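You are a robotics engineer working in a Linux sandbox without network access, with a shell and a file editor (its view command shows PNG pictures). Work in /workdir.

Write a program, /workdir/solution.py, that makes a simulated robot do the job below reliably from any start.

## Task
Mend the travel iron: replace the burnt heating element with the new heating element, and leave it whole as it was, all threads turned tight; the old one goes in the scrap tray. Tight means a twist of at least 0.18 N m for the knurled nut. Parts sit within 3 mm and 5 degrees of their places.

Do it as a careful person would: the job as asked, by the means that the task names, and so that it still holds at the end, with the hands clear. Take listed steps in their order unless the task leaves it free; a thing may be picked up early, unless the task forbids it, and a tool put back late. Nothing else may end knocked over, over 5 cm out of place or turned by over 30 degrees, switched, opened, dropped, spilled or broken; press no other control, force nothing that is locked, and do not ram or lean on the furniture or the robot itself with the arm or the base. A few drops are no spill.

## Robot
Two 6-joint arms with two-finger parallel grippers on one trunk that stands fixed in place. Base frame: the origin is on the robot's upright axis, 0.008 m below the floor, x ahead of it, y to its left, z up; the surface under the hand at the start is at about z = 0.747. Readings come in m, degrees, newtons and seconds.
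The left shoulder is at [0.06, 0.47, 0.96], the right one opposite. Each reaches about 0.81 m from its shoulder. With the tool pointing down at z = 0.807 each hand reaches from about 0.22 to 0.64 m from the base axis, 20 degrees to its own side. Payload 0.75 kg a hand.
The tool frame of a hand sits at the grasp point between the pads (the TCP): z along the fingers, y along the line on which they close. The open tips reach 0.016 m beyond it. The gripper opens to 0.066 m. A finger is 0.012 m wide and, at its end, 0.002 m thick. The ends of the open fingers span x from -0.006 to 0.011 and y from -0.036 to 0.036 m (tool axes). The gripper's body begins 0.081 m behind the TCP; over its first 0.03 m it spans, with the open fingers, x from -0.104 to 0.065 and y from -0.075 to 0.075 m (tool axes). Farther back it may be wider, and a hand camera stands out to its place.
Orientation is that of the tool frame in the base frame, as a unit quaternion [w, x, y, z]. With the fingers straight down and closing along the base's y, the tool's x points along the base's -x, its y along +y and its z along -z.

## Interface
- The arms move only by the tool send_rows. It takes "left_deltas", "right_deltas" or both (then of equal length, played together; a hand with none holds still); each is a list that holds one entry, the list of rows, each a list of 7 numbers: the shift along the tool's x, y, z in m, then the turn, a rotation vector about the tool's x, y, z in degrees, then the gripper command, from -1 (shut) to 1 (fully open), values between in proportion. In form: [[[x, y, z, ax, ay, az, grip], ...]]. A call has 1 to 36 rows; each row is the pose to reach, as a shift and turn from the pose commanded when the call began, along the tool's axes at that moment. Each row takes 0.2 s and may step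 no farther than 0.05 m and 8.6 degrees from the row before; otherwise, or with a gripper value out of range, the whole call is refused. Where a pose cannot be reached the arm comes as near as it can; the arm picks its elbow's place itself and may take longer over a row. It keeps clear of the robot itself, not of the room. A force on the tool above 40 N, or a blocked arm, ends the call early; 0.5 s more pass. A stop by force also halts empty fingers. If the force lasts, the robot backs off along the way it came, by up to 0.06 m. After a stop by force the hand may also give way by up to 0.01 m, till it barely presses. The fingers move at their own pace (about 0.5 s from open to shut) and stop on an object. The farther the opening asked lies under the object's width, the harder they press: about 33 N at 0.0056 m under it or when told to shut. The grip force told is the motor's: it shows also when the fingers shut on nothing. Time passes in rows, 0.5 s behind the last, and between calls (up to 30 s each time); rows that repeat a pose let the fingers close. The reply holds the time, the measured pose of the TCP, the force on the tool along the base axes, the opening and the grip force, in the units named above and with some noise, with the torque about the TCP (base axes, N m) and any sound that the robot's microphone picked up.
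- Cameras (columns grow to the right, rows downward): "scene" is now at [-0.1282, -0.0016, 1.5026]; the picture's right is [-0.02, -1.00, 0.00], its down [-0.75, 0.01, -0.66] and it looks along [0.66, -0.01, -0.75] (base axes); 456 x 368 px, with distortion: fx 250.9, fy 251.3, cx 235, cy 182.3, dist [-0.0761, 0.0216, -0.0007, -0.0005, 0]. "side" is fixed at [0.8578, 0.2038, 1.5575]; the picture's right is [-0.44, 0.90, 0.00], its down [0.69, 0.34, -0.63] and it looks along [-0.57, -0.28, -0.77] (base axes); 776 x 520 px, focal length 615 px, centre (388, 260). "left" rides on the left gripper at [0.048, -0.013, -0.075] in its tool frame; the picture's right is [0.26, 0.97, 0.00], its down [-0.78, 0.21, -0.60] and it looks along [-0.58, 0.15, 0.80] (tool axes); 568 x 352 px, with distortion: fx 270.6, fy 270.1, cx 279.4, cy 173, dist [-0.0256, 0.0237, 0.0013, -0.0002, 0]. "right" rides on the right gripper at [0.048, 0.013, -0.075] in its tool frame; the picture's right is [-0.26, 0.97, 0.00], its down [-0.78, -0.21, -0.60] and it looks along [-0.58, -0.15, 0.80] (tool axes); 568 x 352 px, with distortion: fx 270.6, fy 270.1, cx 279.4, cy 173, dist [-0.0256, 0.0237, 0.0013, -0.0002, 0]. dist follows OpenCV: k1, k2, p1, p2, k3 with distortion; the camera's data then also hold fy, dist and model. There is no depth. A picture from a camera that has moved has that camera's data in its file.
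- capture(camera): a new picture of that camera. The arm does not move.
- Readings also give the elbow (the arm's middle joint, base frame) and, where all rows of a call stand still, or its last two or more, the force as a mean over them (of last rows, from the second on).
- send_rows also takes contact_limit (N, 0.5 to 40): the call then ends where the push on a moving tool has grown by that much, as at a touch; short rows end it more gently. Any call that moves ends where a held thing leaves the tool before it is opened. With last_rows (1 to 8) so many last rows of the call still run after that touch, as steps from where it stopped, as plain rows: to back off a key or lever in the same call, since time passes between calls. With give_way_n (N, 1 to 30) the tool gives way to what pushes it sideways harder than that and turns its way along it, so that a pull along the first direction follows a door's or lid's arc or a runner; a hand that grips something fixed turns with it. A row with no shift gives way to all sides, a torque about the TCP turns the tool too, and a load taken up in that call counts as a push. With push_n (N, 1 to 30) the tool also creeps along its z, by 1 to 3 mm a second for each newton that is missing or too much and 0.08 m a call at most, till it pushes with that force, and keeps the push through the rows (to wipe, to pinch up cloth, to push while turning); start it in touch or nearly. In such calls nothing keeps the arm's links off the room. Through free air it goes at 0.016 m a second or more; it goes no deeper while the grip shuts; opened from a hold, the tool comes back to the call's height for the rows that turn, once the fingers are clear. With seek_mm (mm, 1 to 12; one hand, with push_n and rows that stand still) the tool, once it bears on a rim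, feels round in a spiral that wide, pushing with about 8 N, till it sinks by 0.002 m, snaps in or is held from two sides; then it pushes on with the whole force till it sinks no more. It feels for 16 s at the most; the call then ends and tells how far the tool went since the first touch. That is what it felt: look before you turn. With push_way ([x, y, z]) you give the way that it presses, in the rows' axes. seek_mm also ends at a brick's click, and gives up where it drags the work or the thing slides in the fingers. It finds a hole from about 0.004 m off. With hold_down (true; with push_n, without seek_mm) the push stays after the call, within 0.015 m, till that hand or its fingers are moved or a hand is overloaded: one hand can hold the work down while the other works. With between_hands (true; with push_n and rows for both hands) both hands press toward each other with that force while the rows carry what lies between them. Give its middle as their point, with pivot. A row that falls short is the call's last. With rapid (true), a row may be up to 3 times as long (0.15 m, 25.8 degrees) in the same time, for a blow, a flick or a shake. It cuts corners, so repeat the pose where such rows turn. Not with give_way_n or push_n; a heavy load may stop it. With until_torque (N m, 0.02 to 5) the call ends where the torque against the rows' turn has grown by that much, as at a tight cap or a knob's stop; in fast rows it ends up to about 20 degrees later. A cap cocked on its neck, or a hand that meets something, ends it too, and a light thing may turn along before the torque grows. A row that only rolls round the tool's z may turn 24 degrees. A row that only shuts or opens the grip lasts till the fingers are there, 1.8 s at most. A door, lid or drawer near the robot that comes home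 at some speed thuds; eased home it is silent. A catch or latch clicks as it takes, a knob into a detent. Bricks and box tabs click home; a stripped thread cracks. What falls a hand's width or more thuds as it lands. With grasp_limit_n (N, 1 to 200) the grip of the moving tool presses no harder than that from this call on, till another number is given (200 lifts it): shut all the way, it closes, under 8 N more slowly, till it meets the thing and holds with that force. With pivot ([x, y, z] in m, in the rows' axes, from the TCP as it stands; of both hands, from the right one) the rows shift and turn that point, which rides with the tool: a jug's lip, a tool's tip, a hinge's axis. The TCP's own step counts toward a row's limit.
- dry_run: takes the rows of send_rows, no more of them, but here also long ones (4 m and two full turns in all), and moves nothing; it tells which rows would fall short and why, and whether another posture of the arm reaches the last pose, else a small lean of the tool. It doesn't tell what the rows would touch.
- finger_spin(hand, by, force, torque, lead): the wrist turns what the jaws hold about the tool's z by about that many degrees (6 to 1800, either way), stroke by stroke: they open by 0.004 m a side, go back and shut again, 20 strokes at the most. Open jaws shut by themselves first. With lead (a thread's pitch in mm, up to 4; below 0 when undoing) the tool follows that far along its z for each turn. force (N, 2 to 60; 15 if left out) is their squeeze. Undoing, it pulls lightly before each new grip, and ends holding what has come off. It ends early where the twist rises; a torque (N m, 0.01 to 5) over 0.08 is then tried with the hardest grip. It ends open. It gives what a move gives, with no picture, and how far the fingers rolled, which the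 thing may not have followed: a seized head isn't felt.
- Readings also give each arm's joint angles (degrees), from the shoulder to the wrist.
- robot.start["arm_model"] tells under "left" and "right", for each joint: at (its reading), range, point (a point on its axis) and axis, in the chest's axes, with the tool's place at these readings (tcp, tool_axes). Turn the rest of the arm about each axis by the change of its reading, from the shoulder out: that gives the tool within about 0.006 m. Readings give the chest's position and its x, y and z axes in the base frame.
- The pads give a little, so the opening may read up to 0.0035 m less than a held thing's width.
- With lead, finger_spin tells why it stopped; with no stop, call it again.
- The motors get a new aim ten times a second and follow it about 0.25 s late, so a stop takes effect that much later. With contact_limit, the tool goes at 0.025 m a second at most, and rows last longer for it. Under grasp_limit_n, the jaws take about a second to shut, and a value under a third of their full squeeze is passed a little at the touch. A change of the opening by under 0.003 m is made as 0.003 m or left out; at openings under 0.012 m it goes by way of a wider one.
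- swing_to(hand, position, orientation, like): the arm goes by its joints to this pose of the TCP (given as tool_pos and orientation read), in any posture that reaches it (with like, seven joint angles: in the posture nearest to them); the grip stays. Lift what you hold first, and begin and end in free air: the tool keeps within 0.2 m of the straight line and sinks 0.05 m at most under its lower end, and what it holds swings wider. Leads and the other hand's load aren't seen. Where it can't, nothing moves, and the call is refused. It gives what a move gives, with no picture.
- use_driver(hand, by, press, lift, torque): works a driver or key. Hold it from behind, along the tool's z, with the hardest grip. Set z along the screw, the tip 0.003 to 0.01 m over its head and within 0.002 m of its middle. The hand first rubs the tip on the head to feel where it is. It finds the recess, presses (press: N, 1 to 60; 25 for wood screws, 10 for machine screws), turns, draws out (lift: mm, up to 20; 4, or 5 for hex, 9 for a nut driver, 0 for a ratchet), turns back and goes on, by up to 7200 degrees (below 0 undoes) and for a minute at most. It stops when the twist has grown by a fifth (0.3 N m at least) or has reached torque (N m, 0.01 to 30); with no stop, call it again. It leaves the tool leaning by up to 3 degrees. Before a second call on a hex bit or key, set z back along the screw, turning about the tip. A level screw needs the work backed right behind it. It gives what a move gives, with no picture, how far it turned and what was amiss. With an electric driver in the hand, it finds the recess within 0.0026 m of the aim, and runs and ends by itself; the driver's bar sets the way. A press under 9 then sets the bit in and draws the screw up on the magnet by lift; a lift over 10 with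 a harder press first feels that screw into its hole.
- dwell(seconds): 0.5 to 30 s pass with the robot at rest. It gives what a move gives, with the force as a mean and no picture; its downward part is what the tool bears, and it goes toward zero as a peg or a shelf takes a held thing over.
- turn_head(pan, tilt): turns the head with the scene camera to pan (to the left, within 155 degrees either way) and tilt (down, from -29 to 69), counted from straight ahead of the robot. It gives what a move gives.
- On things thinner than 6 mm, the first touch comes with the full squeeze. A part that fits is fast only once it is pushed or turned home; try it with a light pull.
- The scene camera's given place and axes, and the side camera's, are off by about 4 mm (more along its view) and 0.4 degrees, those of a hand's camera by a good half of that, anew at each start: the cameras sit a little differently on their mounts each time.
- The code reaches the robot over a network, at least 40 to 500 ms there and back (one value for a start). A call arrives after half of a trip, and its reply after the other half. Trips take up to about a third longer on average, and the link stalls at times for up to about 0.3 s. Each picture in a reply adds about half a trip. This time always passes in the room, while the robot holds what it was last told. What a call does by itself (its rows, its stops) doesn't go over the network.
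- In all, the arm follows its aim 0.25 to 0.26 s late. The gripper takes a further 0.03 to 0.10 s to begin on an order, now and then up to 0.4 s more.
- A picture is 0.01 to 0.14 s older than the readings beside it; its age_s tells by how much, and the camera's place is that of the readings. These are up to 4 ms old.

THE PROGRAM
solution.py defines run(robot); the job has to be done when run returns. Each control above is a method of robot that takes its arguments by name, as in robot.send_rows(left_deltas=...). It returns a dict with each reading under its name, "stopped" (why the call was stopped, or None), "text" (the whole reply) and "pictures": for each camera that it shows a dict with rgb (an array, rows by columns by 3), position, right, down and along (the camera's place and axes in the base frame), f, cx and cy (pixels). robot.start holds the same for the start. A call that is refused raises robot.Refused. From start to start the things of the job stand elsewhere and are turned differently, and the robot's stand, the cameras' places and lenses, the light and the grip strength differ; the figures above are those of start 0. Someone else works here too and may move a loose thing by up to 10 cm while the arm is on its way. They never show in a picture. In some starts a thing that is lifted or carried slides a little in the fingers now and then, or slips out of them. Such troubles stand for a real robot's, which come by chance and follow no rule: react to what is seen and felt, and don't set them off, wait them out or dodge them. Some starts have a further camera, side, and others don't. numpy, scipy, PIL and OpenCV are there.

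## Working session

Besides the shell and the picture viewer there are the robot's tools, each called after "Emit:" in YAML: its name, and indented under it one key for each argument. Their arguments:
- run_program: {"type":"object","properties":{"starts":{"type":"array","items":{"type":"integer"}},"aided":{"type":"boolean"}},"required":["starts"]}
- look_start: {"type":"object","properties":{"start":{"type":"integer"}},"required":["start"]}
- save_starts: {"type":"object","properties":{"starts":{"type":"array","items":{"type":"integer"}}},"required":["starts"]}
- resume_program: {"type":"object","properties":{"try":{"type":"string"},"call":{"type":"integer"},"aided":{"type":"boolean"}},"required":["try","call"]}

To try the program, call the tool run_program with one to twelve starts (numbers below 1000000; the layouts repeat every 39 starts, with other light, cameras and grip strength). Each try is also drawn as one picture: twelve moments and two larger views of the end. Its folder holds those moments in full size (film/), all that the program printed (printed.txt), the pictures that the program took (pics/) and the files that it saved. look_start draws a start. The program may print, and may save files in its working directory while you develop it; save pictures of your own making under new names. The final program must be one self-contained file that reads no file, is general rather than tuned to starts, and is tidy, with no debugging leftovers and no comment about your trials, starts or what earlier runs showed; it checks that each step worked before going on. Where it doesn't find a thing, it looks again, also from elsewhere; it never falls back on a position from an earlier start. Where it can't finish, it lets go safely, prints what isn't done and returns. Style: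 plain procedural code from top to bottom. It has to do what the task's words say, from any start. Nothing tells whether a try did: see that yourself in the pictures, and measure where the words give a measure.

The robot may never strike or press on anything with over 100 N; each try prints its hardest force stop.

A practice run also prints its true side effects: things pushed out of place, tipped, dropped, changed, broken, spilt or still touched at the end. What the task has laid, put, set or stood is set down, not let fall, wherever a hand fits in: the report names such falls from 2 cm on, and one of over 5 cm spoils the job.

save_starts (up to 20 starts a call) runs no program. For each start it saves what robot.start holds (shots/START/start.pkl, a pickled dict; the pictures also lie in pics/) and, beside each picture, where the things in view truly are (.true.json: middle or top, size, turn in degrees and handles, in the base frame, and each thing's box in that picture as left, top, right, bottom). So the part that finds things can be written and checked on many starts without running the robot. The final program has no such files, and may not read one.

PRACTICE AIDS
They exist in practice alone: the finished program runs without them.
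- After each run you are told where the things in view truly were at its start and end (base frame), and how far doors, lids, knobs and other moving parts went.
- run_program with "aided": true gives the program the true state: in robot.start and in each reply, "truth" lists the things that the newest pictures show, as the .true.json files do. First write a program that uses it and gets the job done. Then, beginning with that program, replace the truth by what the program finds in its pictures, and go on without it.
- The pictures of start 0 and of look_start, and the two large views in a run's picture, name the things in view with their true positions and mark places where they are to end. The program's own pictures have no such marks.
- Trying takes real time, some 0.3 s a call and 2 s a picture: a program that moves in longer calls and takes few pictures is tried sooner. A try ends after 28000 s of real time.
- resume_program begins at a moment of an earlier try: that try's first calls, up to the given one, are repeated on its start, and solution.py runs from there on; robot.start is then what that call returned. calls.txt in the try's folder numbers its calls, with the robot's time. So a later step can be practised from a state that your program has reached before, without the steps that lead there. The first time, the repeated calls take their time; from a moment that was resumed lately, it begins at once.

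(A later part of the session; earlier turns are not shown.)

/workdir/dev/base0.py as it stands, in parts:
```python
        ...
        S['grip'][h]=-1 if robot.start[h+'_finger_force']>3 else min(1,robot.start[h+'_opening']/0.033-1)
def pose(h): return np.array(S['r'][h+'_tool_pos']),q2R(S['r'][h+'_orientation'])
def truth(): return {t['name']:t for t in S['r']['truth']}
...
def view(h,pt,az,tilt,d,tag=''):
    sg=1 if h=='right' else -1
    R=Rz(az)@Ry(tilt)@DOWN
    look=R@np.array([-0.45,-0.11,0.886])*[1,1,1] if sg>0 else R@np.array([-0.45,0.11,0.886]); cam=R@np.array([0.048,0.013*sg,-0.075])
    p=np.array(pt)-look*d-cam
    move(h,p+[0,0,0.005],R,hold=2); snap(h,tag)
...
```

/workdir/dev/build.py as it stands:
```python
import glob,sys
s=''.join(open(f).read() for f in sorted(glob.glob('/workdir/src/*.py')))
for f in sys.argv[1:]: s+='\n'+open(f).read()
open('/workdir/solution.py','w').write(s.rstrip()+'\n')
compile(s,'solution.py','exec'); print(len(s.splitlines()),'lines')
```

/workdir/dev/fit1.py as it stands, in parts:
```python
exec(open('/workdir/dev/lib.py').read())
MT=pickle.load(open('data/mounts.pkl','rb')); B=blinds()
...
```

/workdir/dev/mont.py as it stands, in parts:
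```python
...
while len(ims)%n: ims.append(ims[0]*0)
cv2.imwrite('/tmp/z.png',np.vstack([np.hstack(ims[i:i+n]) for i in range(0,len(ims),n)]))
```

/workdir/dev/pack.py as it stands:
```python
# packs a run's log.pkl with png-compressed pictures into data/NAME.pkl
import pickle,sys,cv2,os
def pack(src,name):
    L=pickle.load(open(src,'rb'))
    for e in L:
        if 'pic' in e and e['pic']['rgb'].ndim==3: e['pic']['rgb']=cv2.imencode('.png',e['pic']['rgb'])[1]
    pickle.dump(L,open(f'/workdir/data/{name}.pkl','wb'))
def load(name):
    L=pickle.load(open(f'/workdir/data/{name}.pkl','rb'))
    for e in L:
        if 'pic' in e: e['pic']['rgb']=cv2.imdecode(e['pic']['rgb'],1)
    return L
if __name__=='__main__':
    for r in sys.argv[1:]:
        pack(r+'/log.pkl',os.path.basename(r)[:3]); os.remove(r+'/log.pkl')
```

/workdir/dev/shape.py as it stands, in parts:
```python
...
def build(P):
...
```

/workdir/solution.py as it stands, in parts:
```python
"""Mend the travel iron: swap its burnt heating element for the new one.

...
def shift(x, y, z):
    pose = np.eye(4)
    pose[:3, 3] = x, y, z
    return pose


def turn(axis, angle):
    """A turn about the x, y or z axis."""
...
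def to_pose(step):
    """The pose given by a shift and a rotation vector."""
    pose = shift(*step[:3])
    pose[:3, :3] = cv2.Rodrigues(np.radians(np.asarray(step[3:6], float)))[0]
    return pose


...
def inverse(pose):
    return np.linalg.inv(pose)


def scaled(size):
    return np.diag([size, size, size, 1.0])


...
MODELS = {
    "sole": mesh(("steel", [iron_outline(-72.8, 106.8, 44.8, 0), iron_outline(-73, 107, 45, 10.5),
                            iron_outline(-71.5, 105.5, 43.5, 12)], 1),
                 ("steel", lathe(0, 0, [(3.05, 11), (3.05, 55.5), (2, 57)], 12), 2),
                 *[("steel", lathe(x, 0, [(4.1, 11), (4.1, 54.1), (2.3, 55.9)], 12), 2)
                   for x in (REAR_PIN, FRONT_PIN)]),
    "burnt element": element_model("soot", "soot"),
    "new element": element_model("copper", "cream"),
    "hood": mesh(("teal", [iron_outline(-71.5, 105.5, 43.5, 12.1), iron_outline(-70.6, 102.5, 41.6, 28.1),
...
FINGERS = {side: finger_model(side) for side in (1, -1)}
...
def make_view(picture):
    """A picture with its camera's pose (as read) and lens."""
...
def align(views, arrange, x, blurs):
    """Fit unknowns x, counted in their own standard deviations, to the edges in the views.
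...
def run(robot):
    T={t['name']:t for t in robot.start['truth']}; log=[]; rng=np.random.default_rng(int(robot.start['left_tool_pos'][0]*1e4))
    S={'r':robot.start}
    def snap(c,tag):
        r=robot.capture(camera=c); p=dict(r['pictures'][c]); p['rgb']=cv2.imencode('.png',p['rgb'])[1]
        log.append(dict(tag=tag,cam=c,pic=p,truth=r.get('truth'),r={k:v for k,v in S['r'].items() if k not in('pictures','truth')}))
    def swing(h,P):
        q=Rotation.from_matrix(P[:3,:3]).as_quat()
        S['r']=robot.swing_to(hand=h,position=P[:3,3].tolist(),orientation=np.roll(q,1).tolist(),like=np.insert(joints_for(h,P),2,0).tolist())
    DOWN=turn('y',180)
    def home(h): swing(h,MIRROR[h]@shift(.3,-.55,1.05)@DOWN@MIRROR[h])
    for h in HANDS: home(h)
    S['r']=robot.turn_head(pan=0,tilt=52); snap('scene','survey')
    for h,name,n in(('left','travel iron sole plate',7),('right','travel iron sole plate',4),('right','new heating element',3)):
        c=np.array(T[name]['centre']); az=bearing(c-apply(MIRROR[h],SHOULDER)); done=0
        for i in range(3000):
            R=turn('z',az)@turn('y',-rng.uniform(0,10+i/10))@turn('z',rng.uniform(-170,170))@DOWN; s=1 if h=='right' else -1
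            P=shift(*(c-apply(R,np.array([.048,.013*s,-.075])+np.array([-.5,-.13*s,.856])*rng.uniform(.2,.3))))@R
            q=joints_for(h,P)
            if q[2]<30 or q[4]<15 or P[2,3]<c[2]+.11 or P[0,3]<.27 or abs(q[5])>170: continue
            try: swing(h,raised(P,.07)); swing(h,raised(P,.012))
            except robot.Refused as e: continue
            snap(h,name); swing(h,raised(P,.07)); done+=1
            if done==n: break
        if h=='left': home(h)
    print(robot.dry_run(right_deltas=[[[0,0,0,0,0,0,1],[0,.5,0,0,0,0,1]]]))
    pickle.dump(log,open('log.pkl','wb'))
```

Emit:
run_program:
  starts: [0,1,5,6,7,9,14,18,19,33]
  aided: true

```text
start 0: the program ran to its end; ended at 77 s after 63 calls; force stops 0; side effects: none; picture: runs/017_start0/film.png
truly, at the start (base frame, m): travel iron sole plate middle [0.387, -0.016, 0.775], turned -101.0 degrees; new heating element middle [0.364, -0.343, 0.768], turned -93.0 degrees; travel iron hood middle [0.387, -0.016, 0.775], turned -101.0 degrees; knurled nut middle [0.39, 0.0, 0.795], turned -8.0 degrees; travel iron handle middle [0.389, -0.004, 0.819], turned -101.0 degrees; scrap top [0.525, 0.181, 0.754], turned -100.0 degrees; spares tray middle [0.395, -0.367, 0.755], turned -103.0 degrees; scrap tray middle [0.525, 0.181, 0.754], turned -100.0 degrees
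truly, at the end (base frame, m): travel iron sole plate middle [0.387, -0.016, 0.775], turned -101.0 degrees; new heating element middle [0.364, -0.343, 0.768], turned -93.0 degrees; travel iron hood middle [0.387, -0.016, 0.775], turned -101.0 degrees; knurled nut middle [0.39, 0.0, 0.795], turned -8.0 degrees; travel iron handle middle [0.389, -0.004, 0.819], turned -101.0 degrees; scrap top [0.525, 0.181, 0.754], turned -100.0 degrees; spares tray middle [0.395, -0.367, 0.755], turned -103.0 degrees
{'stopped': None, 'text': 'right hand would fall short: row 2 (row 2: joint 6 at its end (1 is at the shoulder); short by 0.448 m and 0.0 degrees; another posture of the arm reaches the last pose)', 'right hand would fall short': 'row 2 (row 2: joint 6 at its end (1 is at the shoulder); short by 0.448 m and 0.0 degrees; another posture of the arm reaches the last pose)', 'truth': [{'name': 'travel iron sole plate', 'centre': [0.387, -0.016, 0.775], 'size': [0.172, 0.086, 0.055], 'yaw': -101.0, 'tilt': 0, 'foot_top_z': [0.747, 0.802]}, {'name': 'new heating element', 'centre': [0.364, -0.343, 0.768], 'size': [0.134, 0.056, 0.013], 'yaw': -93.0, 'tilt': 2, 'foot_top_z': [0.76, 0.775]}, {'name': 'travel iron hood', 'centre': [0.387, -0.016, 0.775], 'size': [0.169, 0.083, 0.033], 'yaw': -101.0, 'tilt': 0, 'foot_top_z': [0.759, 0.792]}, {'name': 'knurled nut', 'centre': [0.39, 0.0, 0.795], 'size': [0.025, 0.025, 0.012], 'yaw': -8.0, 'tilt': 0, 'foot_top_z': [0.789, 0.801]}, {'name': 'travel iron handle', 'centre': [0.389, -0.004, 0.819], 'size': [0.122, 0.024, 0.062], 'yaw': -101.0, 'tilt': 0, 'foot_top_z': [0.788, 0.85]}, {'name': 'scrap', 'top': [0.525, 0.181, 0.754], 'size': [0.183, 0.121], 'yaw': -100.0}, {'name': 'spares tray', 'centre': [0.395, -0.367, 0.755], 'size': [0.186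, 0.116, 0.014], 'yaw': -103.0, 'tilt': 0, 'foot_top_z': [0.747, 0.762]}], 'pictures': {}}

start 1: the program ran to its end; ended at 71 s after 62 calls; force stops 0; side effects: none; picture: runs/017_start1/film.png
truly, at the start (base frame, m): travel iron sole plate middle [0.457, 0.053, 0.761], turned -68.0 degrees; new heating element middle [0.402, -0.23, 0.752], turned -47.0 degrees; travel iron hood middle [0.457, 0.053, 0.762], turned -68.0 degrees; knurled nut middle [0.451, 0.069, 0.783], turned -68.0 degrees; travel iron handle middle [0.452, 0.065, 0.811], turned -68.0 degrees; scrap top [0.443, 0.299, 0.737], turned -127.0 degrees; scrap tray middle [0.443, 0.299, 0.737], turned -127.0 degrees; spares tray middle [0.319, -0.277, 0.738], turned -103.0 degrees
truly, at the end (base frame, m): travel iron sole plate middle [0.457, 0.053, 0.761], turned -68.0 degrees; new heating element middle [0.402, -0.23, 0.752], turned -47.0 degrees; travel iron hood middle [0.457, 0.053, 0.762], turned -68.0 degrees; knurled nut middle [0.451, 0.069, 0.783], turned -68.0 degrees; travel iron handle middle [0.452, 0.065, 0.811], turned -68.0 degrees; scrap top [0.443, 0.299, 0.737], turned -127.0 degrees; spares tray middle [0.319, -0.277, 0.738], turned -103.0 degrees; scrap tray middle [0.443, 0.299, 0.737], turned -127.0 degrees
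{'stopped': None, 'text': 'right hand would fall short: row 2 (row 2: joint 6 at its end (1 is at the shoulder); short by 0.331 m and 0.0 degrees; another posture of the arm reaches the last pose)', 'right hand would fall short': 'row 2 (row 2: joint 6 at its end (1 is at the shoulder); short by 0.331 m and 0.0 degrees; another posture of the arm reaches the last pose)', 'truth': [{'name': 'travel iron sole plate', 'centre': [0.457, 0.053, 0.761], 'size': [0.193, 0.097, 0.061], 'yaw': -68.0, 'tilt': 0, 'foot_top_z': [0.731, 0.792]}, {'name': 'new heating element', 'centre': [0.402, -0.23, 0.752], 'size': [0.15, 0.063, 0.014], 'yaw': -47.0, 'tilt': 0, 'foot_top_z': [0.745, 0.759]}, {'name': 'travel iron hood', 'centre': [0.457, 0.053, 0.762], 'size': [0.19, 0.093, 0.036], 'yaw': -68.0, 'tilt': 0, 'foot_top_z': [0.744, 0.78]}, {'name': 'knurled nut', 'centre': [0.451, 0.069, 0.783], 'size': [0.028, 0.028, 0.014], 'yaw': -68.0, 'tilt': 0, 'foot_top_z': [0.776, 0.79]}, {'name': 'travel iron handle', 'centre': [0.452, 0.065, 0.811], 'size': [0.137, 0.027, 0.069], 'yaw': -68.0, 'tilt': 0, 'foot_top_z': [0.776, 0.845]}, {'name': 'scrap', 'top': [0.443, 0.299, 0.737], 'size': [0.179, 0.112], 'yaw': -127.0}, {'name': 'spares tray', 'centre': [0.319, -0.277, 0.738], 'size': [0.216, 0.128, 0.015], 'yaw': -103.0, 'tilt': 0, 'foot_top_z': [0.731, 0.746]}, {'name': 'scrap tray', 'centre': [0.443, 0.299, 0.737], 'size': [0.187, 0.12, 0.012], 'yaw': -127.0, 'tilt': 0, 'foot_top_z': [0.731, 0.743]}], 'pictures': {}}

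start 5: the program ran to its end; ended at 78 s after 63 calls; force stops 0; side effects: none; picture: runs/017_start5/film.png
truly, at the start (base frame, m): travel iron sole plate middle [0.346, 0.022, 0.767], turned -139.0 degrees; new heating element middle [0.396, -0.266, 0.757], turned -51.0 degrees; travel iron hood middle [0.346, 0.022, 0.768], turned -139.0 degrees; knurled nut middle [0.359, 0.033, 0.788], turned -13.0 degrees; travel iron handle middle [0.355, 0.03, 0.812], turned -139.0 degrees; scrap top [0.502, 0.298, 0.746], turned -137.0 degrees; spares tray middle [0.336, -0.29, 0.746], turned -77.0 degrees; scrap tray middle [0.502, 0.298, 0.746], turned -137.0 degrees
truly, at the end (base frame, m): travel iron sole plate middle [0.346, 0.022, 0.767], turned -139.0 degrees; new heating element middle [0.396, -0.266, 0.757], turned -51.0 degrees; travel iron hood middle [0.346, 0.022, 0.768], turned -139.0 degrees; knurled nut middle [0.359, 0.033, 0.788], turned -13.0 degrees; travel iron handle middle [0.355, 0.03, 0.812], turned -139.0 degrees; scrap top [0.502, 0.298, 0.746], turned -137.0 degrees; spares tray middle [0.336, -0.29, 0.746], turned -77.0 degrees; scrap tray middle [0.502, 0.298, 0.746], turned -137.0 degrees
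{'stopped': None, 'text': 'right hand would fall short: row 2 (row 2: joint 6 at its end (1 is at the shoulder); short by 0.272 m and 1.0 degrees; another posture of the arm reaches the last pose)', 'right hand would fall short': 'row 2 (row 2: joint 6 at its end (1 is at the shoulder); short by 0.272 m and 1.0 degrees; another posture of the arm reaches the last pose)', 'truth': [{'name': 'travel iron sole plate', 'centre': [0.346, 0.022, 0.767], 'size': [0.176, 0.088, 0.056], 'yaw': -139.0, 'tilt': 0, 'foot_top_z': [0.739, 0.795]}, {'name': 'new heating element', 'centre': [0.396, -0.266, 0.757], 'size': [0.137, 0.058, 0.013], 'yaw': -51.0, 'tilt': 19, 'foot_top_z': [0.732, 0.781]}, {'name': 'travel iron hood', 'centre': [0.346, 0.022, 0.768], 'size': [0.173, 0.085, 0.033], 'yaw': -139.0, 'tilt': 0, 'foot_top_z': [0.751, 0.784]}, {'name': 'knurled nut', 'centre': [0.359, 0.033, 0.788], 'size': [0.025, 0.025, 0.013], 'yaw': -13.0, 'tilt': 0, 'foot_top_z': [0.782, 0.795]}, {'name': 'travel iron handle', 'centre': [0.355, 0.03, 0.812], 'size': [0.125, 0.024, 0.063], 'yaw': -139.0, 'tilt': 0, 'foot_top_z': [0.781, 0.844]}, {'name': 'scrap', 'top': [0.502, 0.298, 0.746], 'size': [0.207, 0.114], 'yaw': -137.0}, {'name': 'spares tray', 'centre': [0.336, -0.29, 0.746], 'size': [0.186, 0.114, 0.014], 'yaw': -77.0, 'tilt': 0, 'foot_top_z': [0.739, 0.753]}, {'name': 'scrap tray', 'centre': [0.502, 0.298, 0.746], 'size': [0.216, 0.122, 0.013], 'yaw': -137.0, 'tilt': 0, 'foot_top_z': [0.739, 0.753]}], 'pictures': {}}

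start 6: the program ran to its end; ended at 92 s after 63 calls; force stops 0; side effects: none; picture: runs/017_start6/film.png
truly, at the start (base frame, m): travel iron sole plate middle [0.372, 0.15, 0.764], turned -92.0 degrees; new heating element middle [0.361, -0.243, 0.754], turned 1.0 degrees; travel iron hood middle [0.372, 0.15, 0.764], turned -92.0 degrees; knurled nut middle [0.373, 0.169, 0.785], turned -92.0 degrees; travel iron handle middle [0.372, 0.164, 0.814], turned -92.0 degrees; scrap top [0.345, 0.421, 0.739], turned -60.0 degrees; scrap tray middle [0.345, 0.421, 0.739], turned -60.0 degrees; spares tray middle [0.405, -0.179, 0.74], turned -78.0 degrees; small orange t-shirt middle [0.494, 0.711, 0.768], its own corners (two of the hem, then the upper outer ends) [[0.412, 0.69, 0.739], [0.479, 0.713, 0.738], [0.547, 0.611, 0.738], [0.431, 0.78, 0.738]], the middle of its top edge [0.572, 0.691, 0.742], 20% lying open
truly, at the end (base frame, m): travel iron sole plate middle [0.372, 0.15, 0.764], turned -92.0 degrees; new heating element middle [0.361, -0.243, 0.754], turned 1.0 degrees; travel iron hood middle [0.372, 0.15, 0.764], turned -92.0 degrees; knurled nut middle [0.373, 0.169, 0.785], turned -92.0 degrees; travel iron handle middle [0.372, 0.164, 0.814], turned -92.0 degrees; scrap top [0.345, 0.421, 0.739], turned -60.0 degrees; spares tray middle [0.405, -0.179, 0.74], turned -78.0 degrees; scrap tray middle [0.345, 0.421, 0.739], turned -60.0 degrees; small orange t-shirt middle [0.494, 0.711, 0.768], its own corners (two of the hem, then the upper outer ends) [[0.412, 0.69, 0.739], [0.479, 0.713, 0.738], [0.547, 0.611, 0.738], [0.431, 0.78, 0.738]], the middle of its top edge [0.572, 0.691, 0.742], 20% lying open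; ironing tub middle [0.579, 0.706, 0.772], turned -85.0 degrees
{'stopped': None, 'text': 'every row is in reach', 'every row is in reach': '', 'truth': [{'name': 'travel iron sole plate', 'centre': [0.372, 0.15, 0.764], 'size': [0.195, 0.097, 0.062], 'yaw': -92.0, 'tilt': 0, 'foot_top_z': [0.733, 0.795]}, {'name': 'new heating element', 'centre': [0.361, -0.243, 0.754], 'size': [0.151, 0.064, 0.015], 'yaw': 1.0, 'tilt': 10, 'foot_top_z': [0.733, 0.775]}, {'name': 'travel iron hood', 'centre': [0.372, 0.15, 0.764], 'size': [0.192, 0.094, 0.037], 'yaw': -92.0, 'tilt': 0, 'foot_top_z': [0.746, 0.783]}, {'name': 'knurled nut', 'centre': [0.373, 0.169, 0.785], 'size': [0.028, 0.028, 0.014], 'yaw': -92.0, 'tilt': 0, 'foot_top_z': [0.778, 0.793]}, {'name': 'travel iron handle', 'centre': [0.372, 0.164, 0.814], 'size': [0.139, 0.027, 0.07], 'yaw': -92.0, 'tilt': 0, 'foot_top_z': [0.779, 0.849]}, {'name': 'scrap', 'top': [0.345, 0.421, 0.739], 'size': [0.18, 0.107], 'yaw': -60.0}, {'name': 'spares tray', 'centre': [0.405, -0.179, 0.74], 'size': [0.205, 0.114, 0.014], 'yaw': -78.0, 'tilt': 0, 'foot_top_z': [0.733, 0.747]}, {'name': 'scrap tray', 'centre': [0.345, 0.421, 0.739], 'size': [0.188, 0.114, 0.012], 'yaw': -60.0, 'tilt': 0, 'foot_top_z': [0.733, 0.745]}, {'name': 'small orange t-shirt', 'centre': [0.494, 0.711, 0.768], 'corners': [[0.405, 0.677, 0.75], [0.554, 0.6, 0.743], [0.551, 0.77, 0.791], [0.411, 0.799, 0.743]], 'top_z': 0.835, 'own_corners': [[0.412, 0.69, 0.739], [0.479, 0.713, 0.738], [0.547, 0.611, 0.738], [0.431, 0.78, 0.738]], 'lies_open': 0.2, 'neck': [0.572, 0.691, 0.742]}, {'name': 'ironing tub', 'centre': [0.579, 0.706, 0.772], 'size': [0.241, 0.375, 0.078], 'yaw': -85.0, 'tilt': 0, 'foot_top_z': [0.733, 0.811]}], 'pictures': {}}

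start 7: the program ran to its end; ended at 73 s after 62 calls; force stops 0; side effects: none; picture: runs/017_start7/film.png
truly, at the start (base frame, m): travel iron sole plate middle [0.33, 0.107, 0.761], turned -113.0 degrees; new heating element middle [0.329, -0.096, 0.755], turned 56.0 degrees; travel iron hood middle [0.33, 0.107, 0.761], turned -113.0 degrees; knurled nut middle [0.337, 0.122, 0.78], turned 157.0 degrees; travel iron handle middle [0.335, 0.118, 0.804], turned -113.0 degrees; scrap top [0.305, 0.431, 0.74], turned -106.0 degrees; spares tray middle [0.355, -0.118, 0.741], turned -85.0 degrees; scrap tray middle [0.305, 0.431, 0.74], turned -106.0 degrees
truly, at the end (base frame, m): travel iron sole plate middle [0.33, 0.107, 0.761], turned -113.0 degrees; new heating element middle [0.329, -0.096, 0.755], turned 56.0 degrees; travel iron hood middle [0.33, 0.107, 0.761], turned -113.0 degrees; knurled nut middle [0.337, 0.122, 0.78], turned 157.0 degrees; travel iron handle middle [0.335, 0.118, 0.804], turned -113.0 degrees; scrap top [0.305, 0.431, 0.74], turned -106.0 degrees; spares tray middle [0.355, -0.118, 0.741], turned -85.0 degrees; scrap tray middle [0.305, 0.431, 0.74], turned -106.0 degrees; small orange t-shirt middle [0.428, 0.761, 0.769], its own corners (two of the hem, then the upper outer ends) [[0.348, 0.733, 0.74], [0.412, 0.762, 0.74], [0.488, 0.665, 0.739], [0.359, 0.825, 0.739]], the middle of its top edge [0.507, 0.746, 0.743], 19% lying open; ironing tub middle [0.512, 0.762, 0.775], turned -81.0 degrees
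{'stopped': None, 'text': 'right hand would fall short: row 2 (row 2: joint 6 at its end (1 is at the shoulder); short by 0.191 m and 1.0 degrees; another posture of the arm reaches the last pose)', 'right hand would fall short': 'row 2 (row 2: joint 6 at its end (1 is at the shoulder); short by 0.191 m and 1.0 degrees; another posture of the arm reaches the last pose)', 'truth': [{'name': 'travel iron sole plate', 'centre': [0.33, 0.107, 0.761], 'size': [0.17, 0.085, 0.054], 'yaw': -113.0, 'tilt': 0, 'foot_top_z': [0.734, 0.788]}, {'name': 'new heating element', 'centre': [0.329, -0.096, 0.755], 'size': [0.132, 0.056, 0.013], 'yaw': 56.0, 'tilt': 1, 'foot_top_z': [0.747, 0.763]}, {'name': 'travel iron hood', 'centre': [0.33, 0.107, 0.761], 'size': [0.167, 0.082, 0.032], 'yaw': -113.0, 'tilt': 0, 'foot_top_z': [0.745, 0.777]}, {'name': 'knurled nut', 'centre': [0.337, 0.122, 0.78], 'size': [0.025, 0.025, 0.012], 'yaw': 157.0, 'tilt': 0, 'foot_top_z': [0.774, 0.787]}, {'name': 'travel iron handle', 'centre': [0.335, 0.118, 0.804], 'size': [0.121, 0.024, 0.061], 'yaw': -113.0, 'tilt': 0, 'foot_top_z': [0.774, 0.835]}, {'name': 'scrap', 'top': [0.305, 0.431, 0.74], 'size': [0.199, 0.108], 'yaw': -106.0}, {'name': 'spares tray', 'centre': [0.355, -0.118, 0.741], 'size': [0.186, 0.122, 0.015], 'yaw': -85.0, 'tilt': 0, 'foot_top_z': [0.734, 0.749]}, {'name': 'scrap tray', 'centre': [0.305, 0.431, 0.74], 'size': [0.208, 0.115, 0.012], 'yaw': -106.0, 'tilt': 0, 'foot_top_z': [0.734, 0.746]}, {'name': 'small orange t-shirt', 'centre': [0.428, 0.761, 0.769], 'corners': [[0.353, 0.709, 0.742], [0.496, 0.654, 0.744], [0.481, 0.823, 0.793], [0.338, 0.842, 0.745]], 'top_z': 0.836, 'own_corners': [[0.348, 0.733, 0.74], [0.412, 0.762, 0.74], [0.488, 0.665, 0.739], [0.359, 0.825, 0.739]],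 'lies_open': 0.19, 'neck': [0.507, 0.746, 0.743]}, {'name': 'ironing tub', 'centre': [0.512, 0.762, 0.775], 'size': [0.237, 0.357, 0.083], 'yaw': -81.0, 'tilt': 0, 'foot_top_z': [0.734, 0.817]}], 'pictures': {}}

start 9: the program ran to its end; ended at 82 s after 63 calls; force stops 0; side effects: none; picture: runs/017_start9/film.png
truly, at the start (base frame, m): travel iron sole plate middle [0.4, 0.038, 0.771], turned -64.0 degrees; new heating element middle [0.436, -0.202, 0.76], turned -172.0 degrees; travel iron hood middle [0.4, 0.038, 0.771], turned -64.0 degrees; knurled nut middle [0.393, 0.054, 0.792], turned -64.0 degrees; travel iron handle middle [0.395, 0.05, 0.82], turned -64.0 degrees; scrap top [0.451, 0.349, 0.747], turned -74.0 degrees; scrap tray middle [0.451, 0.349, 0.747], turned -74.0 degrees; spares tray middle [0.496, -0.222, 0.747], turned -80.0 degrees
truly, at the end (base frame, m): travel iron sole plate middle [0.4, 0.038, 0.771], turned -64.0 degrees; new heating element middle [0.436, -0.202, 0.76], turned -172.0 degrees; travel iron hood middle [0.4, 0.038, 0.771], turned -64.0 degrees; knurled nut middle [0.393, 0.054, 0.792], turned -64.0 degrees; travel iron handle middle [0.395, 0.05, 0.82], turned -64.0 degrees; scrap top [0.451, 0.349, 0.747], turned -74.0 degrees; spares tray middle [0.496, -0.222, 0.747], turned -80.0 degrees; small orange t-shirt middle [0.522, 0.654, 0.776], its own corners (two of the hem, then the upper outer ends) [[0.443, 0.624, 0.747], [0.507, 0.654, 0.746], [0.585, 0.559, 0.746], [0.452, 0.716, 0.746]], the middle of its top edge [0.602, 0.641, 0.75], 20% lying open; scrap tray middle [0.451, 0.349, 0.747], turned -74.0 degrees; ironing tub middle [0.607, 0.657, 0.782], turned -80.0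 degrees
{'stopped': None, 'text': 'every row is in reach', 'every row is in reach': '', 'truth': [{'name': 'travel iron sole plate', 'centre': [0.4, 0.038, 0.771], 'size': [0.191, 0.096, 0.061], 'yaw': -64.0, 'tilt': 0, 'foot_top_z': [0.74, 0.801]}, {'name': 'new heating element', 'centre': [0.436, -0.202, 0.76], 'size': [0.148, 0.063, 0.014], 'yaw': -172.0, 'tilt': 1, 'foot_top_z': [0.752, 0.769]}, {'name': 'travel iron hood', 'centre': [0.4, 0.038, 0.771], 'size': [0.188, 0.092, 0.036], 'yaw': -64.0, 'tilt': 0, 'foot_top_z': [0.753, 0.789]}, {'name': 'knurled nut', 'centre': [0.393, 0.054, 0.792], 'size': [0.028, 0.028, 0.014], 'yaw': -64.0, 'tilt': 0, 'foot_top_z': [0.785, 0.799]}, {'name': 'travel iron handle', 'centre': [0.395, 0.05, 0.82], 'size': [0.136, 0.027, 0.069], 'yaw': -64.0, 'tilt': 0, 'foot_top_z': [0.785, 0.854]}, {'name': 'scrap', 'top': [0.451, 0.349, 0.747], 'size': [0.181, 0.12], 'yaw': -74.0}, {'name': 'spares tray', 'centre': [0.496, -0.222, 0.747], 'size': [0.204, 0.127, 0.014], 'yaw': -80.0, 'tilt': 0, 'foot_top_z': [0.74, 0.754]}, {'name': 'small orange t-shirt', 'centre': [0.522, 0.654, 0.776], 'corners': [[0.437, 0.61, 0.758], [0.593, 0.548, 0.751], [0.573, 0.717, 0.799], [0.43, 0.733, 0.751]], 'top_z': 0.842, 'own_corners': [[0.443, 0.624, 0.747], [0.507, 0.654, 0.746], [0.585, 0.559, 0.746], [0.452, 0.716, 0.746]], 'lies_open': 0.2, 'neck': [0.602, 0.641, 0.75]}, {'name': 'scrap tray', 'centre': [0.451, 0.349, 0.747], 'size': [0.188, 0.129, 0.013], 'yaw': -74.0, 'tilt': 0, 'foot_top_z': [0.74, 0.754]}, {'name': 'ironing tub', 'centre': [0.607, 0.657, 0.782], 'size': [0.261, 0.388, 0.084], 'yaw': -80.0, 'tilt': 0, 'foot_top_z': [0.74, 0.824]}], 'pictures': {}}

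start 14: the program ran to its end; ended at 75 s after 64 calls; force stops 0; side effects: none; picture: runs/017_start14/film.png
truly, at the start (base frame, m): travel iron sole plate middle [0.379, 0.026, 0.775], turned -140.0 degrees; new heating element middle [0.347, -0.232, 0.766], turned 116.0 degrees; travel iron hood middle [0.379, 0.026, 0.775], turned -140.0 degrees; knurled nut middle [0.392, 0.037, 0.795], turned -24.0 degrees; travel iron handle middle [0.388, 0.034, 0.819], turned -140.0 degrees; scrap top [0.442, 0.268, 0.753], turned -84.0 degrees; scrap tray middle [0.442, 0.268, 0.754], turned -84.0 degrees; spares tray middle [0.355, -0.296, 0.753], turned -117.0 degrees
truly, at the end (base frame, m): travel iron sole plate middle [0.379, 0.026, 0.775], turned -140.0 degrees; new heating element middle [0.347, -0.232, 0.766], turned 116.0 degrees; travel iron hood middle [0.379, 0.026, 0.775], turned -140.0 degrees; knurled nut middle [0.392, 0.037, 0.795], turned -24.0 degrees; travel iron handle middle [0.388, 0.034, 0.819], turned -140.0 degrees; scrap top [0.442, 0.268, 0.753], turned -84.0 degrees; spares tray middle [0.355, -0.296, 0.753], turned -117.0 degrees; scrap tray middle [0.442, 0.268, 0.754], turned -84.0 degrees
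{'stopped': None, 'text': 'right hand would fall short: row 2 (row 2: joint 6 at its end (1 is at the shoulder); short by 0.184 m and 0.0 degrees; another posture of the arm reaches the last pose)', 'right hand would fall short': 'row 2 (row 2: joint 6 at its end (1 is at the shoulder); short by 0.184 m and 0.0 degrees; another posture of the arm reaches the last pose)', 'truth': [{'name': 'travel iron sole plate', 'centre': [0.379, 0.026, 0.775], 'size': [0.174, 0.087, 0.055], 'yaw': -140.0, 'tilt': 0, 'foot_top_z': [0.747, 0.802]}, {'name': 'new heating element', 'centre': [0.347, -0.232, 0.766], 'size': [0.135, 0.057, 0.013], 'yaw': 116.0, 'tilt': 1, 'foot_top_z': [0.758, 0.774]}, {'name': 'travel iron hood', 'centre': [0.379, 0.026, 0.775], 'size': [0.171, 0.084, 0.033], 'yaw': -140.0, 'tilt': 0, 'foot_top_z': [0.759, 0.791]}, {'name': 'knurled nut', 'centre': [0.392, 0.037, 0.795], 'size': [0.025, 0.025, 0.013], 'yaw': -24.0, 'tilt': 0, 'foot_top_z': [0.789, 0.801]}, {'name': 'travel iron handle', 'centre': [0.388, 0.034, 0.819], 'size': [0.124, 0.024, 0.062], 'yaw': -140.0, 'tilt': 0, 'foot_top_z': [0.788, 0.85]}, {'name': 'scrap', 'top': [0.442, 0.268, 0.753], 'size': [0.198, 0.115], 'yaw': -84.0}, {'name': 'spares tray', 'centre': [0.355, -0.296, 0.753], 'size': [0.186, 0.119, 0.013], 'yaw': -117.0, 'tilt': 0, 'foot_top_z': [0.747, 0.76]}, {'name': 'scrap tray', 'centre': [0.442, 0.268, 0.754], 'size': [0.206, 0.123, 0.013], 'yaw': -84.0, 'tilt': 0, 'foot_top_z': [0.747, 0.76]}], 'pictures': {}}

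start 18: the program ran to its end; ended at 70 s after 65 calls; force stops 0; side effects: none; picture: runs/017_start18/film.png
truly, at the start (base frame, m): travel iron sole plate middle [0.464, -0.083, 0.761], turned -56.0 degrees; new heating element middle [0.378, -0.352, 0.753], turned 27.0 degrees; travel iron hood middle [0.464, -0.083, 0.762], turned -56.0 degrees; knurled nut middle [0.455, -0.069, 0.781], turned -56.0 degrees; travel iron handle middle [0.457, -0.073, 0.806], turned -56.0 degrees; scrap top [0.424, 0.195, 0.74], turned -71.0 degrees; spares tray middle [0.328, -0.365, 0.74], turned -100.0 degrees; scrap tray middle [0.424, 0.195, 0.74], turned -71.0 degrees
truly, at the end (base frame, m): travel iron sole plate middle [0.464, -0.083, 0.761], turned -56.0 degrees; new heating element middle [0.378, -0.352, 0.753], turned 27.0 degrees; travel iron hood middle [0.464, -0.083, 0.762], turned -56.0 degrees; knurled nut middle [0.455, -0.069, 0.781], turned -56.0 degrees; travel iron handle middle [0.457, -0.073, 0.806], turned -56.0 degrees; scrap top [0.424, 0.195, 0.74], turned -71.0 degrees; spares tray middle [0.328, -0.365, 0.74], turned -100.0 degrees
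{'stopped': None, 'text': 'right hand would fall short: row 2 (row 2: the arm is stretched; short by 0.069 m and 0.0 degrees; no clear posture reaches the last pose from here)', 'right hand would fall short': 'row 2 (row 2: the arm is stretched; short by 0.069 m and 0.0 degrees; no clear posture reaches the last pose from here)', 'truth': [{'name': 'travel iron sole plate', 'centre': [0.464, -0.083, 0.761], 'size': [0.175, 0.088, 0.056], 'yaw': -56.0, 'tilt': 0, 'foot_top_z': [0.733, 0.789]}, {'name': 'new heating element', 'centre': [0.378, -0.352, 0.753], 'size': [0.136, 0.057, 0.013], 'yaw': 27.0, 'tilt': 1, 'foot_top_z': [0.745, 0.761]}, {'name': 'travel iron hood', 'centre': [0.464, -0.083, 0.762], 'size': [0.173, 0.085, 0.033], 'yaw': -56.0, 'tilt': 0, 'foot_top_z': [0.745, 0.778]}, {'name': 'knurled nut', 'centre': [0.455, -0.069, 0.781], 'size': [0.025, 0.025, 0.013], 'yaw': -56.0, 'tilt': 0, 'foot_top_z': [0.774, 0.787]}, {'name': 'travel iron handle', 'centre': [0.457, -0.073, 0.806], 'size': [0.125, 0.024, 0.063], 'yaw': -56.0, 'tilt': 0, 'foot_top_z': [0.775, 0.838]}, {'name': 'scrap', 'top': [0.424, 0.195, 0.74], 'size': [0.205, 0.115], 'yaw': -71.0}, {'name': 'spares tray', 'centre': [0.328, -0.365, 0.74], 'size': [0.192, 0.117, 0.014], 'yaw': -100.0, 'tilt': 0, 'foot_top_z': [0.733, 0.747]}], 'pictures': {}}

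start 19: the program ran to its end; ended at 76 s after 63 calls; force stops 0; side effects: none; picture: runs/017_start19/film.png
truly, at the start (base frame, m): travel iron sole plate middle [0.491, 0.133, 0.768], turned -122.0 degrees; new heating element middle [0.492, -0.246, 0.761], turned -23.0 degrees; travel iron hood middle [0.491, 0.133, 0.769], turned -122.0 degrees; knurled nut middle [0.5, 0.147, 0.789], turned 109.0 degrees; travel iron handle middle [0.497, 0.143, 0.811], turned -122.0 degrees; scrap top [0.378, 0.38, 0.748], turned -65.0 degrees; spares tray middle [0.449, -0.189, 0.749], turned -100.0 degrees; scrap tray middle [0.378, 0.38, 0.749], turned -65.0 degrees
truly, at the end (base frame, m): travel iron sole plate middle [0.491, 0.133, 0.768], turned -122.0 degrees; new heating element middle [0.492, -0.246, 0.761], turned -23.0 degrees; travel iron hood middle [0.491, 0.133, 0.769], turned -122.0 degrees; knurled nut middle [0.5, 0.147, 0.789], turned 109.0 degrees; travel iron handle middle [0.497, 0.143, 0.811], turned -122.0 degrees; scrap top [0.378, 0.38, 0.748], turned -65.0 degrees; spares tray middle [0.449, -0.189, 0.749], turned -100.0 degrees; scrap tray middle [0.378, 0.38, 0.749], turned -65.0 degrees; small orange t-shirt middle [0.553, 0.701, 0.777], its own corners (two of the hem, then the upper outer ends) [[0.473, 0.677, 0.748], [0.539, 0.702, 0.747], [0.609, 0.601, 0.747], [0.489, 0.768, 0.747]], the middle of its top edge [0.632, 0.682, 0.751], 20% lying open
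{'stopped': None, 'text': 'right hand would fall short: row 2 (row 2: joint 6 at its end (1 is at the shoulder); short by 0.302 m and 1.0 degrees; another posture of the arm reaches the last pose)', 'right hand would fall short': 'row 2 (row 2: joint 6 at its end (1 is at the shoulder); short by 0.302 m and 1.0 degrees; another posture of the arm reaches the last pose)', 'truth': [{'name': 'travel iron sole plate', 'centre': [0.491, 0.133, 0.768], 'size': [0.167, 0.084, 0.053], 'yaw': -122.0, 'tilt': 0, 'foot_top_z': [0.742, 0.795]}, {'name': 'new heating element', 'centre': [0.492, -0.246, 0.761], 'size': [0.13, 0.055, 0.013], 'yaw': -23.0, 'tilt': 1, 'foot_top_z': [0.753, 0.768]}, {'name': 'travel iron hood', 'centre': [0.491, 0.133, 0.769], 'size': [0.164, 0.081, 0.032], 'yaw': -122.0, 'tilt': 0, 'foot_top_z': [0.753, 0.785]}, {'name': 'knurled nut', 'centre': [0.5, 0.147, 0.789], 'size': [0.024, 0.024, 0.012], 'yaw': 109.0, 'tilt': 0, 'foot_top_z': [0.783, 0.795]}, {'name': 'travel iron handle', 'centre': [0.497, 0.143, 0.811], 'size': [0.119, 0.023, 0.06], 'yaw': -122.0, 'tilt': 0, 'foot_top_z': [0.781, 0.841]}, {'name': 'scrap', 'top': [0.378, 0.38, 0.748], 'size': [0.18, 0.12], 'yaw': -65.0}, {'name': 'spares tray', 'centre': [0.449, -0.189, 0.749], 'size': [0.206, 0.128, 0.013], 'yaw': -100.0, 'tilt': 0, 'foot_top_z': [0.742, 0.755]}, {'name': 'scrap tray', 'centre': [0.378, 0.38, 0.749], 'size': [0.187, 0.128, 0.014], 'yaw': -65.0, 'tilt': 0, 'foot_top_z': [0.742, 0.756]}, {'name': 'small orange t-shirt', 'centre': [0.553, 0.701, 0.777], 'corners': [[0.465, 0.664, 0.759], [0.616, 0.59, 0.752], [0.61, 0.76, 0.8], [0.468, 0.786, 0.752]], 'top_z': 0.843, 'own_corners': [[0.473, 0.677, 0.748], [0.539, 0.702, 0.747], [0.609, 0.601, 0.747], [0.489, 0.768, 0.747]], 'lies_open':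 0.2, 'neck': [0.632, 0.682, 0.751]}], 'pictures': {}}

start 33: the program ran to its end; ended at 71 s after 64 calls; force stops 0; side effects: none; picture: runs/017_start33/film.png
truly, at the start (base frame, m): travel iron sole plate middle [0.413, -0.016, 0.763], turned -103.0 degrees; new heating element middle [0.415, -0.363, 0.753], turned 70.0 degrees; travel iron hood middle [0.413, -0.016, 0.763], turned -103.0 degrees; knurled nut middle [0.417, 0.001, 0.786], turned -173.0 degrees; travel iron handle middle [0.416, -0.003, 0.813], turned -103.0 degrees; scrap top [0.391, 0.25, 0.738], turned -77.0 degrees; scrap tray middle [0.391, 0.25, 0.738], turned -77.0 degrees; spares tray middle [0.45, -0.313, 0.739], turned -112.0 degrees
truly, at the end (base frame, m): travel iron sole plate middle [0.413, -0.016, 0.763], turned -103.0 degrees; new heating element middle [0.415, -0.363, 0.753], turned 70.0 degrees; travel iron hood middle [0.413, -0.016, 0.763], turned -103.0 degrees; knurled nut middle [0.417, 0.001, 0.786], turned -173.0 degrees; travel iron handle middle [0.416, -0.003, 0.813], turned -103.0 degrees; scrap top [0.391, 0.25, 0.738], turned -77.0 degrees; spares tray middle [0.45, -0.313, 0.739], turned -112.0 degrees; small orange t-shirt middle [0.489, 0.61, 0.768], its own corners (two of the hem, then the upper outer ends) [[0.41, 0.583, 0.739], [0.474, 0.611, 0.738], [0.549, 0.513, 0.737], [0.422, 0.674, 0.737]], the middle of its top edge [0.569, 0.595, 0.741], 20% lying open; ironing tub middle [0.574, 0.61, 0.774], turned -81.0 degrees; scrap tray middle [0.391, 0.25, 0.738], turned -77.0 degrees
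{'stopped': None, 'text': 'right hand would fall short: row 2 (row 2: joint 6 at its end (1 is at the shoulder); short by 0.256 m and 0.0 degrees; another posture of the arm reaches the last pose)', 'right hand would fall short': 'row 2 (row 2: joint 6 at its end (1 is at the shoulder); short by 0.256 m and 0.0 degrees; another posture of the arm reaches the last pose)', 'truth': [{'name': 'travel iron sole plate', 'centre': [0.413, -0.016, 0.763], 'size': [0.194, 0.097, 0.062], 'yaw': -103.0, 'tilt': 0, 'foot_top_z': [0.732, 0.794]}, {'name': 'new heating element', 'centre': [0.415, -0.363, 0.753], 'size': [0.151, 0.064, 0.015], 'yaw': 70.0, 'tilt': 1, 'foot_top_z': [0.745, 0.761]}, {'name': 'travel iron hood', 'centre': [0.413, -0.016, 0.763], 'size': [0.191, 0.094, 0.037], 'yaw': -103.0, 'tilt': 0, 'foot_top_z': [0.745, 0.782]}, {'name': 'knurled nut', 'centre': [0.417, 0.001, 0.786], 'size': [0.028, 0.028, 0.014], 'yaw': -173.0, 'tilt': 0, 'foot_top_z': [0.779, 0.793]}, {'name': 'travel iron handle', 'centre': [0.416, -0.003, 0.813], 'size': [0.138, 0.027, 0.07], 'yaw': -103.0, 'tilt': 0, 'foot_top_z': [0.778, 0.847]}, {'name': 'scrap', 'top': [0.391, 0.25, 0.738], 'size': [0.187, 0.11], 'yaw': -77.0}, {'name': 'spares tray', 'centre': [0.45, -0.313, 0.739], 'size': [0.188, 0.121, 0.014], 'yaw': -112.0, 'tilt': 0, 'foot_top_z': [0.732, 0.746]}, {'name': 'small orange t-shirt', 'centre': [0.489, 0.61, 0.768], 'corners': [[0.403, 0.569, 0.749], [0.557, 0.502, 0.742], [0.543, 0.672, 0.791], [0.4, 0.691, 0.743]], 'top_z': 0.834, 'own_corners': [[0.41, 0.583, 0.739], [0.474, 0.611, 0.738], [0.549, 0.513, 0.737], [0.422, 0.674, 0.737]], 'lies_open': 0.2, 'neck': [0.569, 0.595, 0.741]}, {'name': 'ironing tub', 'centre': [0.574, 0.61, 0.774], 'size': [0.269, 0.366, 0.083], 'yaw':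 -81.0, 'tilt': 0, 'foot_top_z': [0.732, 0.815]}, {'name': 'scrap tray', 'centre': [0.391, 0.25, 0.738], 'size': [0.194, 0.118, 0.013], 'yaw': -77.0, 'tilt': 0, 'foot_top_z': [0.732, 0.745]}], 'pictures': {}}
```

```bash
cd /workdir
cat > dev/lib.py <<'E'
import sys,glob,json,os,pickle,time
sys.path.insert(0,'/workdir/dev')
for f in sorted(glob.glob('/workdir/src/*.py')): exec(compile(open(f).read(),f,'exec'))
from pack import load
np.set_printoptions(precision=3,suppress=True,linewidth=200)
def loadlog(path):
    L=pickle.load(open(path,'rb'))
    for e in L:
        if 'pic' in e: e['pic']['rgb']=cv2.imdecode(e['pic']['rgb'],1)
    return L
def tool(r,h):
    T=shift(*r[h+'_tool_pos']); q=r[h+'_orientation']; T[:3,:3]=Rotation.from_quat([*q[1:],q[0]]).as_matrix(); return T
def draw(view,s,k=1.0,crop=None,text=''):
    H,W=view.rgb.shape[:2]; x,y,w=crop or (W/2,H/2,W); ow,oh=int(568*k),int(352*k); z=ow/w
    im=cv2.warpAffine(np.clip(view.rgb[:,:,::-1],0,255).astype(np.uint8),np.array([[z,0,ow/2-z*x],[0,z,oh/2-z*y]]),(ow,oh),flags=cv2.INTER_CUBIC)
    if s is not None:
        sup=getattr(s,'support',np.ones(len(s.pixel)))
        for p,u in zip(s.pixel,sup):
            cv2.circle(im,tuple(np.round((z*(p-[x,y])+[ow/2,oh/2])*16).astype(int).tolist()),14,(0,255,255) if u>0.5 else(255,0,255),-1,cv2.LINE_AA,4)
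    cv2.putText(im,text,(4,14),0,0.45,(255,255,255),1)
    return im
def grid(ims,n,f='/tmp/z.png'):
    ims=list(ims)
    while len(ims)%n: ims.append(ims[0]*0)
    cv2.imwrite(f,np.vstack([np.hstack(ims[i:i+n]) for i in range(0,len(ims),n)]))
NAMES={'travel iron sole plate':('sole',17,28.5,.18),'travel iron hood':('hood',17,29,.177),'knurled nut':('nut',0,48.5,.026),'travel iron handle':('handle',4.6,74.6,.128),'new heating element':('new element',11.85,18.75,.1397),'burnt heating element':('burnt element',11.85,18.75,.1397)}
def true_poses(truth,k=None):
    T={t['name']:t for t in truth}; out={}
    if k is None: so=T['travel iron sole plate']; k=(so['size'][0]+so['size'][1])/0.27
    for n,t in T.items():
        if n in NAMES:
            a,x,z,_=NAMES[n]; out[a]=shift(*t['centre'])@turn('z',t['yaw'])@shift(-x*k/1000,0,-z*k/1000)
    return out,k
E
cat > /tmp/v.py <<'E'
exec(open('/workdir/dev/lib.py').read())
GIVEN={'left':to_pose([.04694,-.01181,-.07585,-31.149,-23.96,72.446]),'right':to_pose([.04677,.01366,-.07434,-25.651,-33.357,100.845])}
out={}; ims=[]
for f in sorted(glob.glob('runs/017*/log.pkl')):
    L=loadlog(f); TP,k=true_poses(L[0]['truth']); S=[]
    for e in L[1:]:
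        if 'sole' not in e['tag']: continue
        h=e['cam']; v=make_view(e['pic']); o=e['r'][h+'_opening']/2
        M=GIVEN[h].copy(); M[:3,3]=[.048,.013 if h=='right' else -.013,-.075]
        fb=[(FINGERS[s],inverse(M)@shift(0,s*o,0)) for s in(1,-1)]
        best=None
        for i in range(7):
            x0=np.zeros(6); 
            if i: x0[3:5]=np.cos(i*np.pi/3),np.sin(i*np.pi/3)
            pose=lambda x:inverse(v.pose@to_pose(x*[.008,.008,.008,3,3,3]))@TP['sole']
            x,I,fo=align([v],lambda x:[[(MODELS[n],pose(x)@scaled(k)) for n in('sole','hood','nut','handle')]+fb],x0,[10,6,4,2,1.5,1])
            s=fo[0]; sc=np.average(s.support,weights=s.weight*(s.body<4)+1e-9)
            if best is None or sc>best[0]: best=(sc,pose(x),s,i)
            if sc>.5: break
        S.append(dict(h=h,C=best[1],sc=best[0],read=v.pose@inverse(GIVEN[h]),tries=i))
        ims.append(draw(v,best[2],.55,None,f'{f[14:16]} {h} {best[0]:.2f} {best[3]}'))
    out[f]=(S,TP['sole'],k)
pickle.dump(out,open('/tmp/s.pkl','wb')); grid(ims[::3][:36],6)
E
time python3 /tmp/v.py
```

```text
real	0m14.641s
user	0m14.661s
sys	0m0.106s
```

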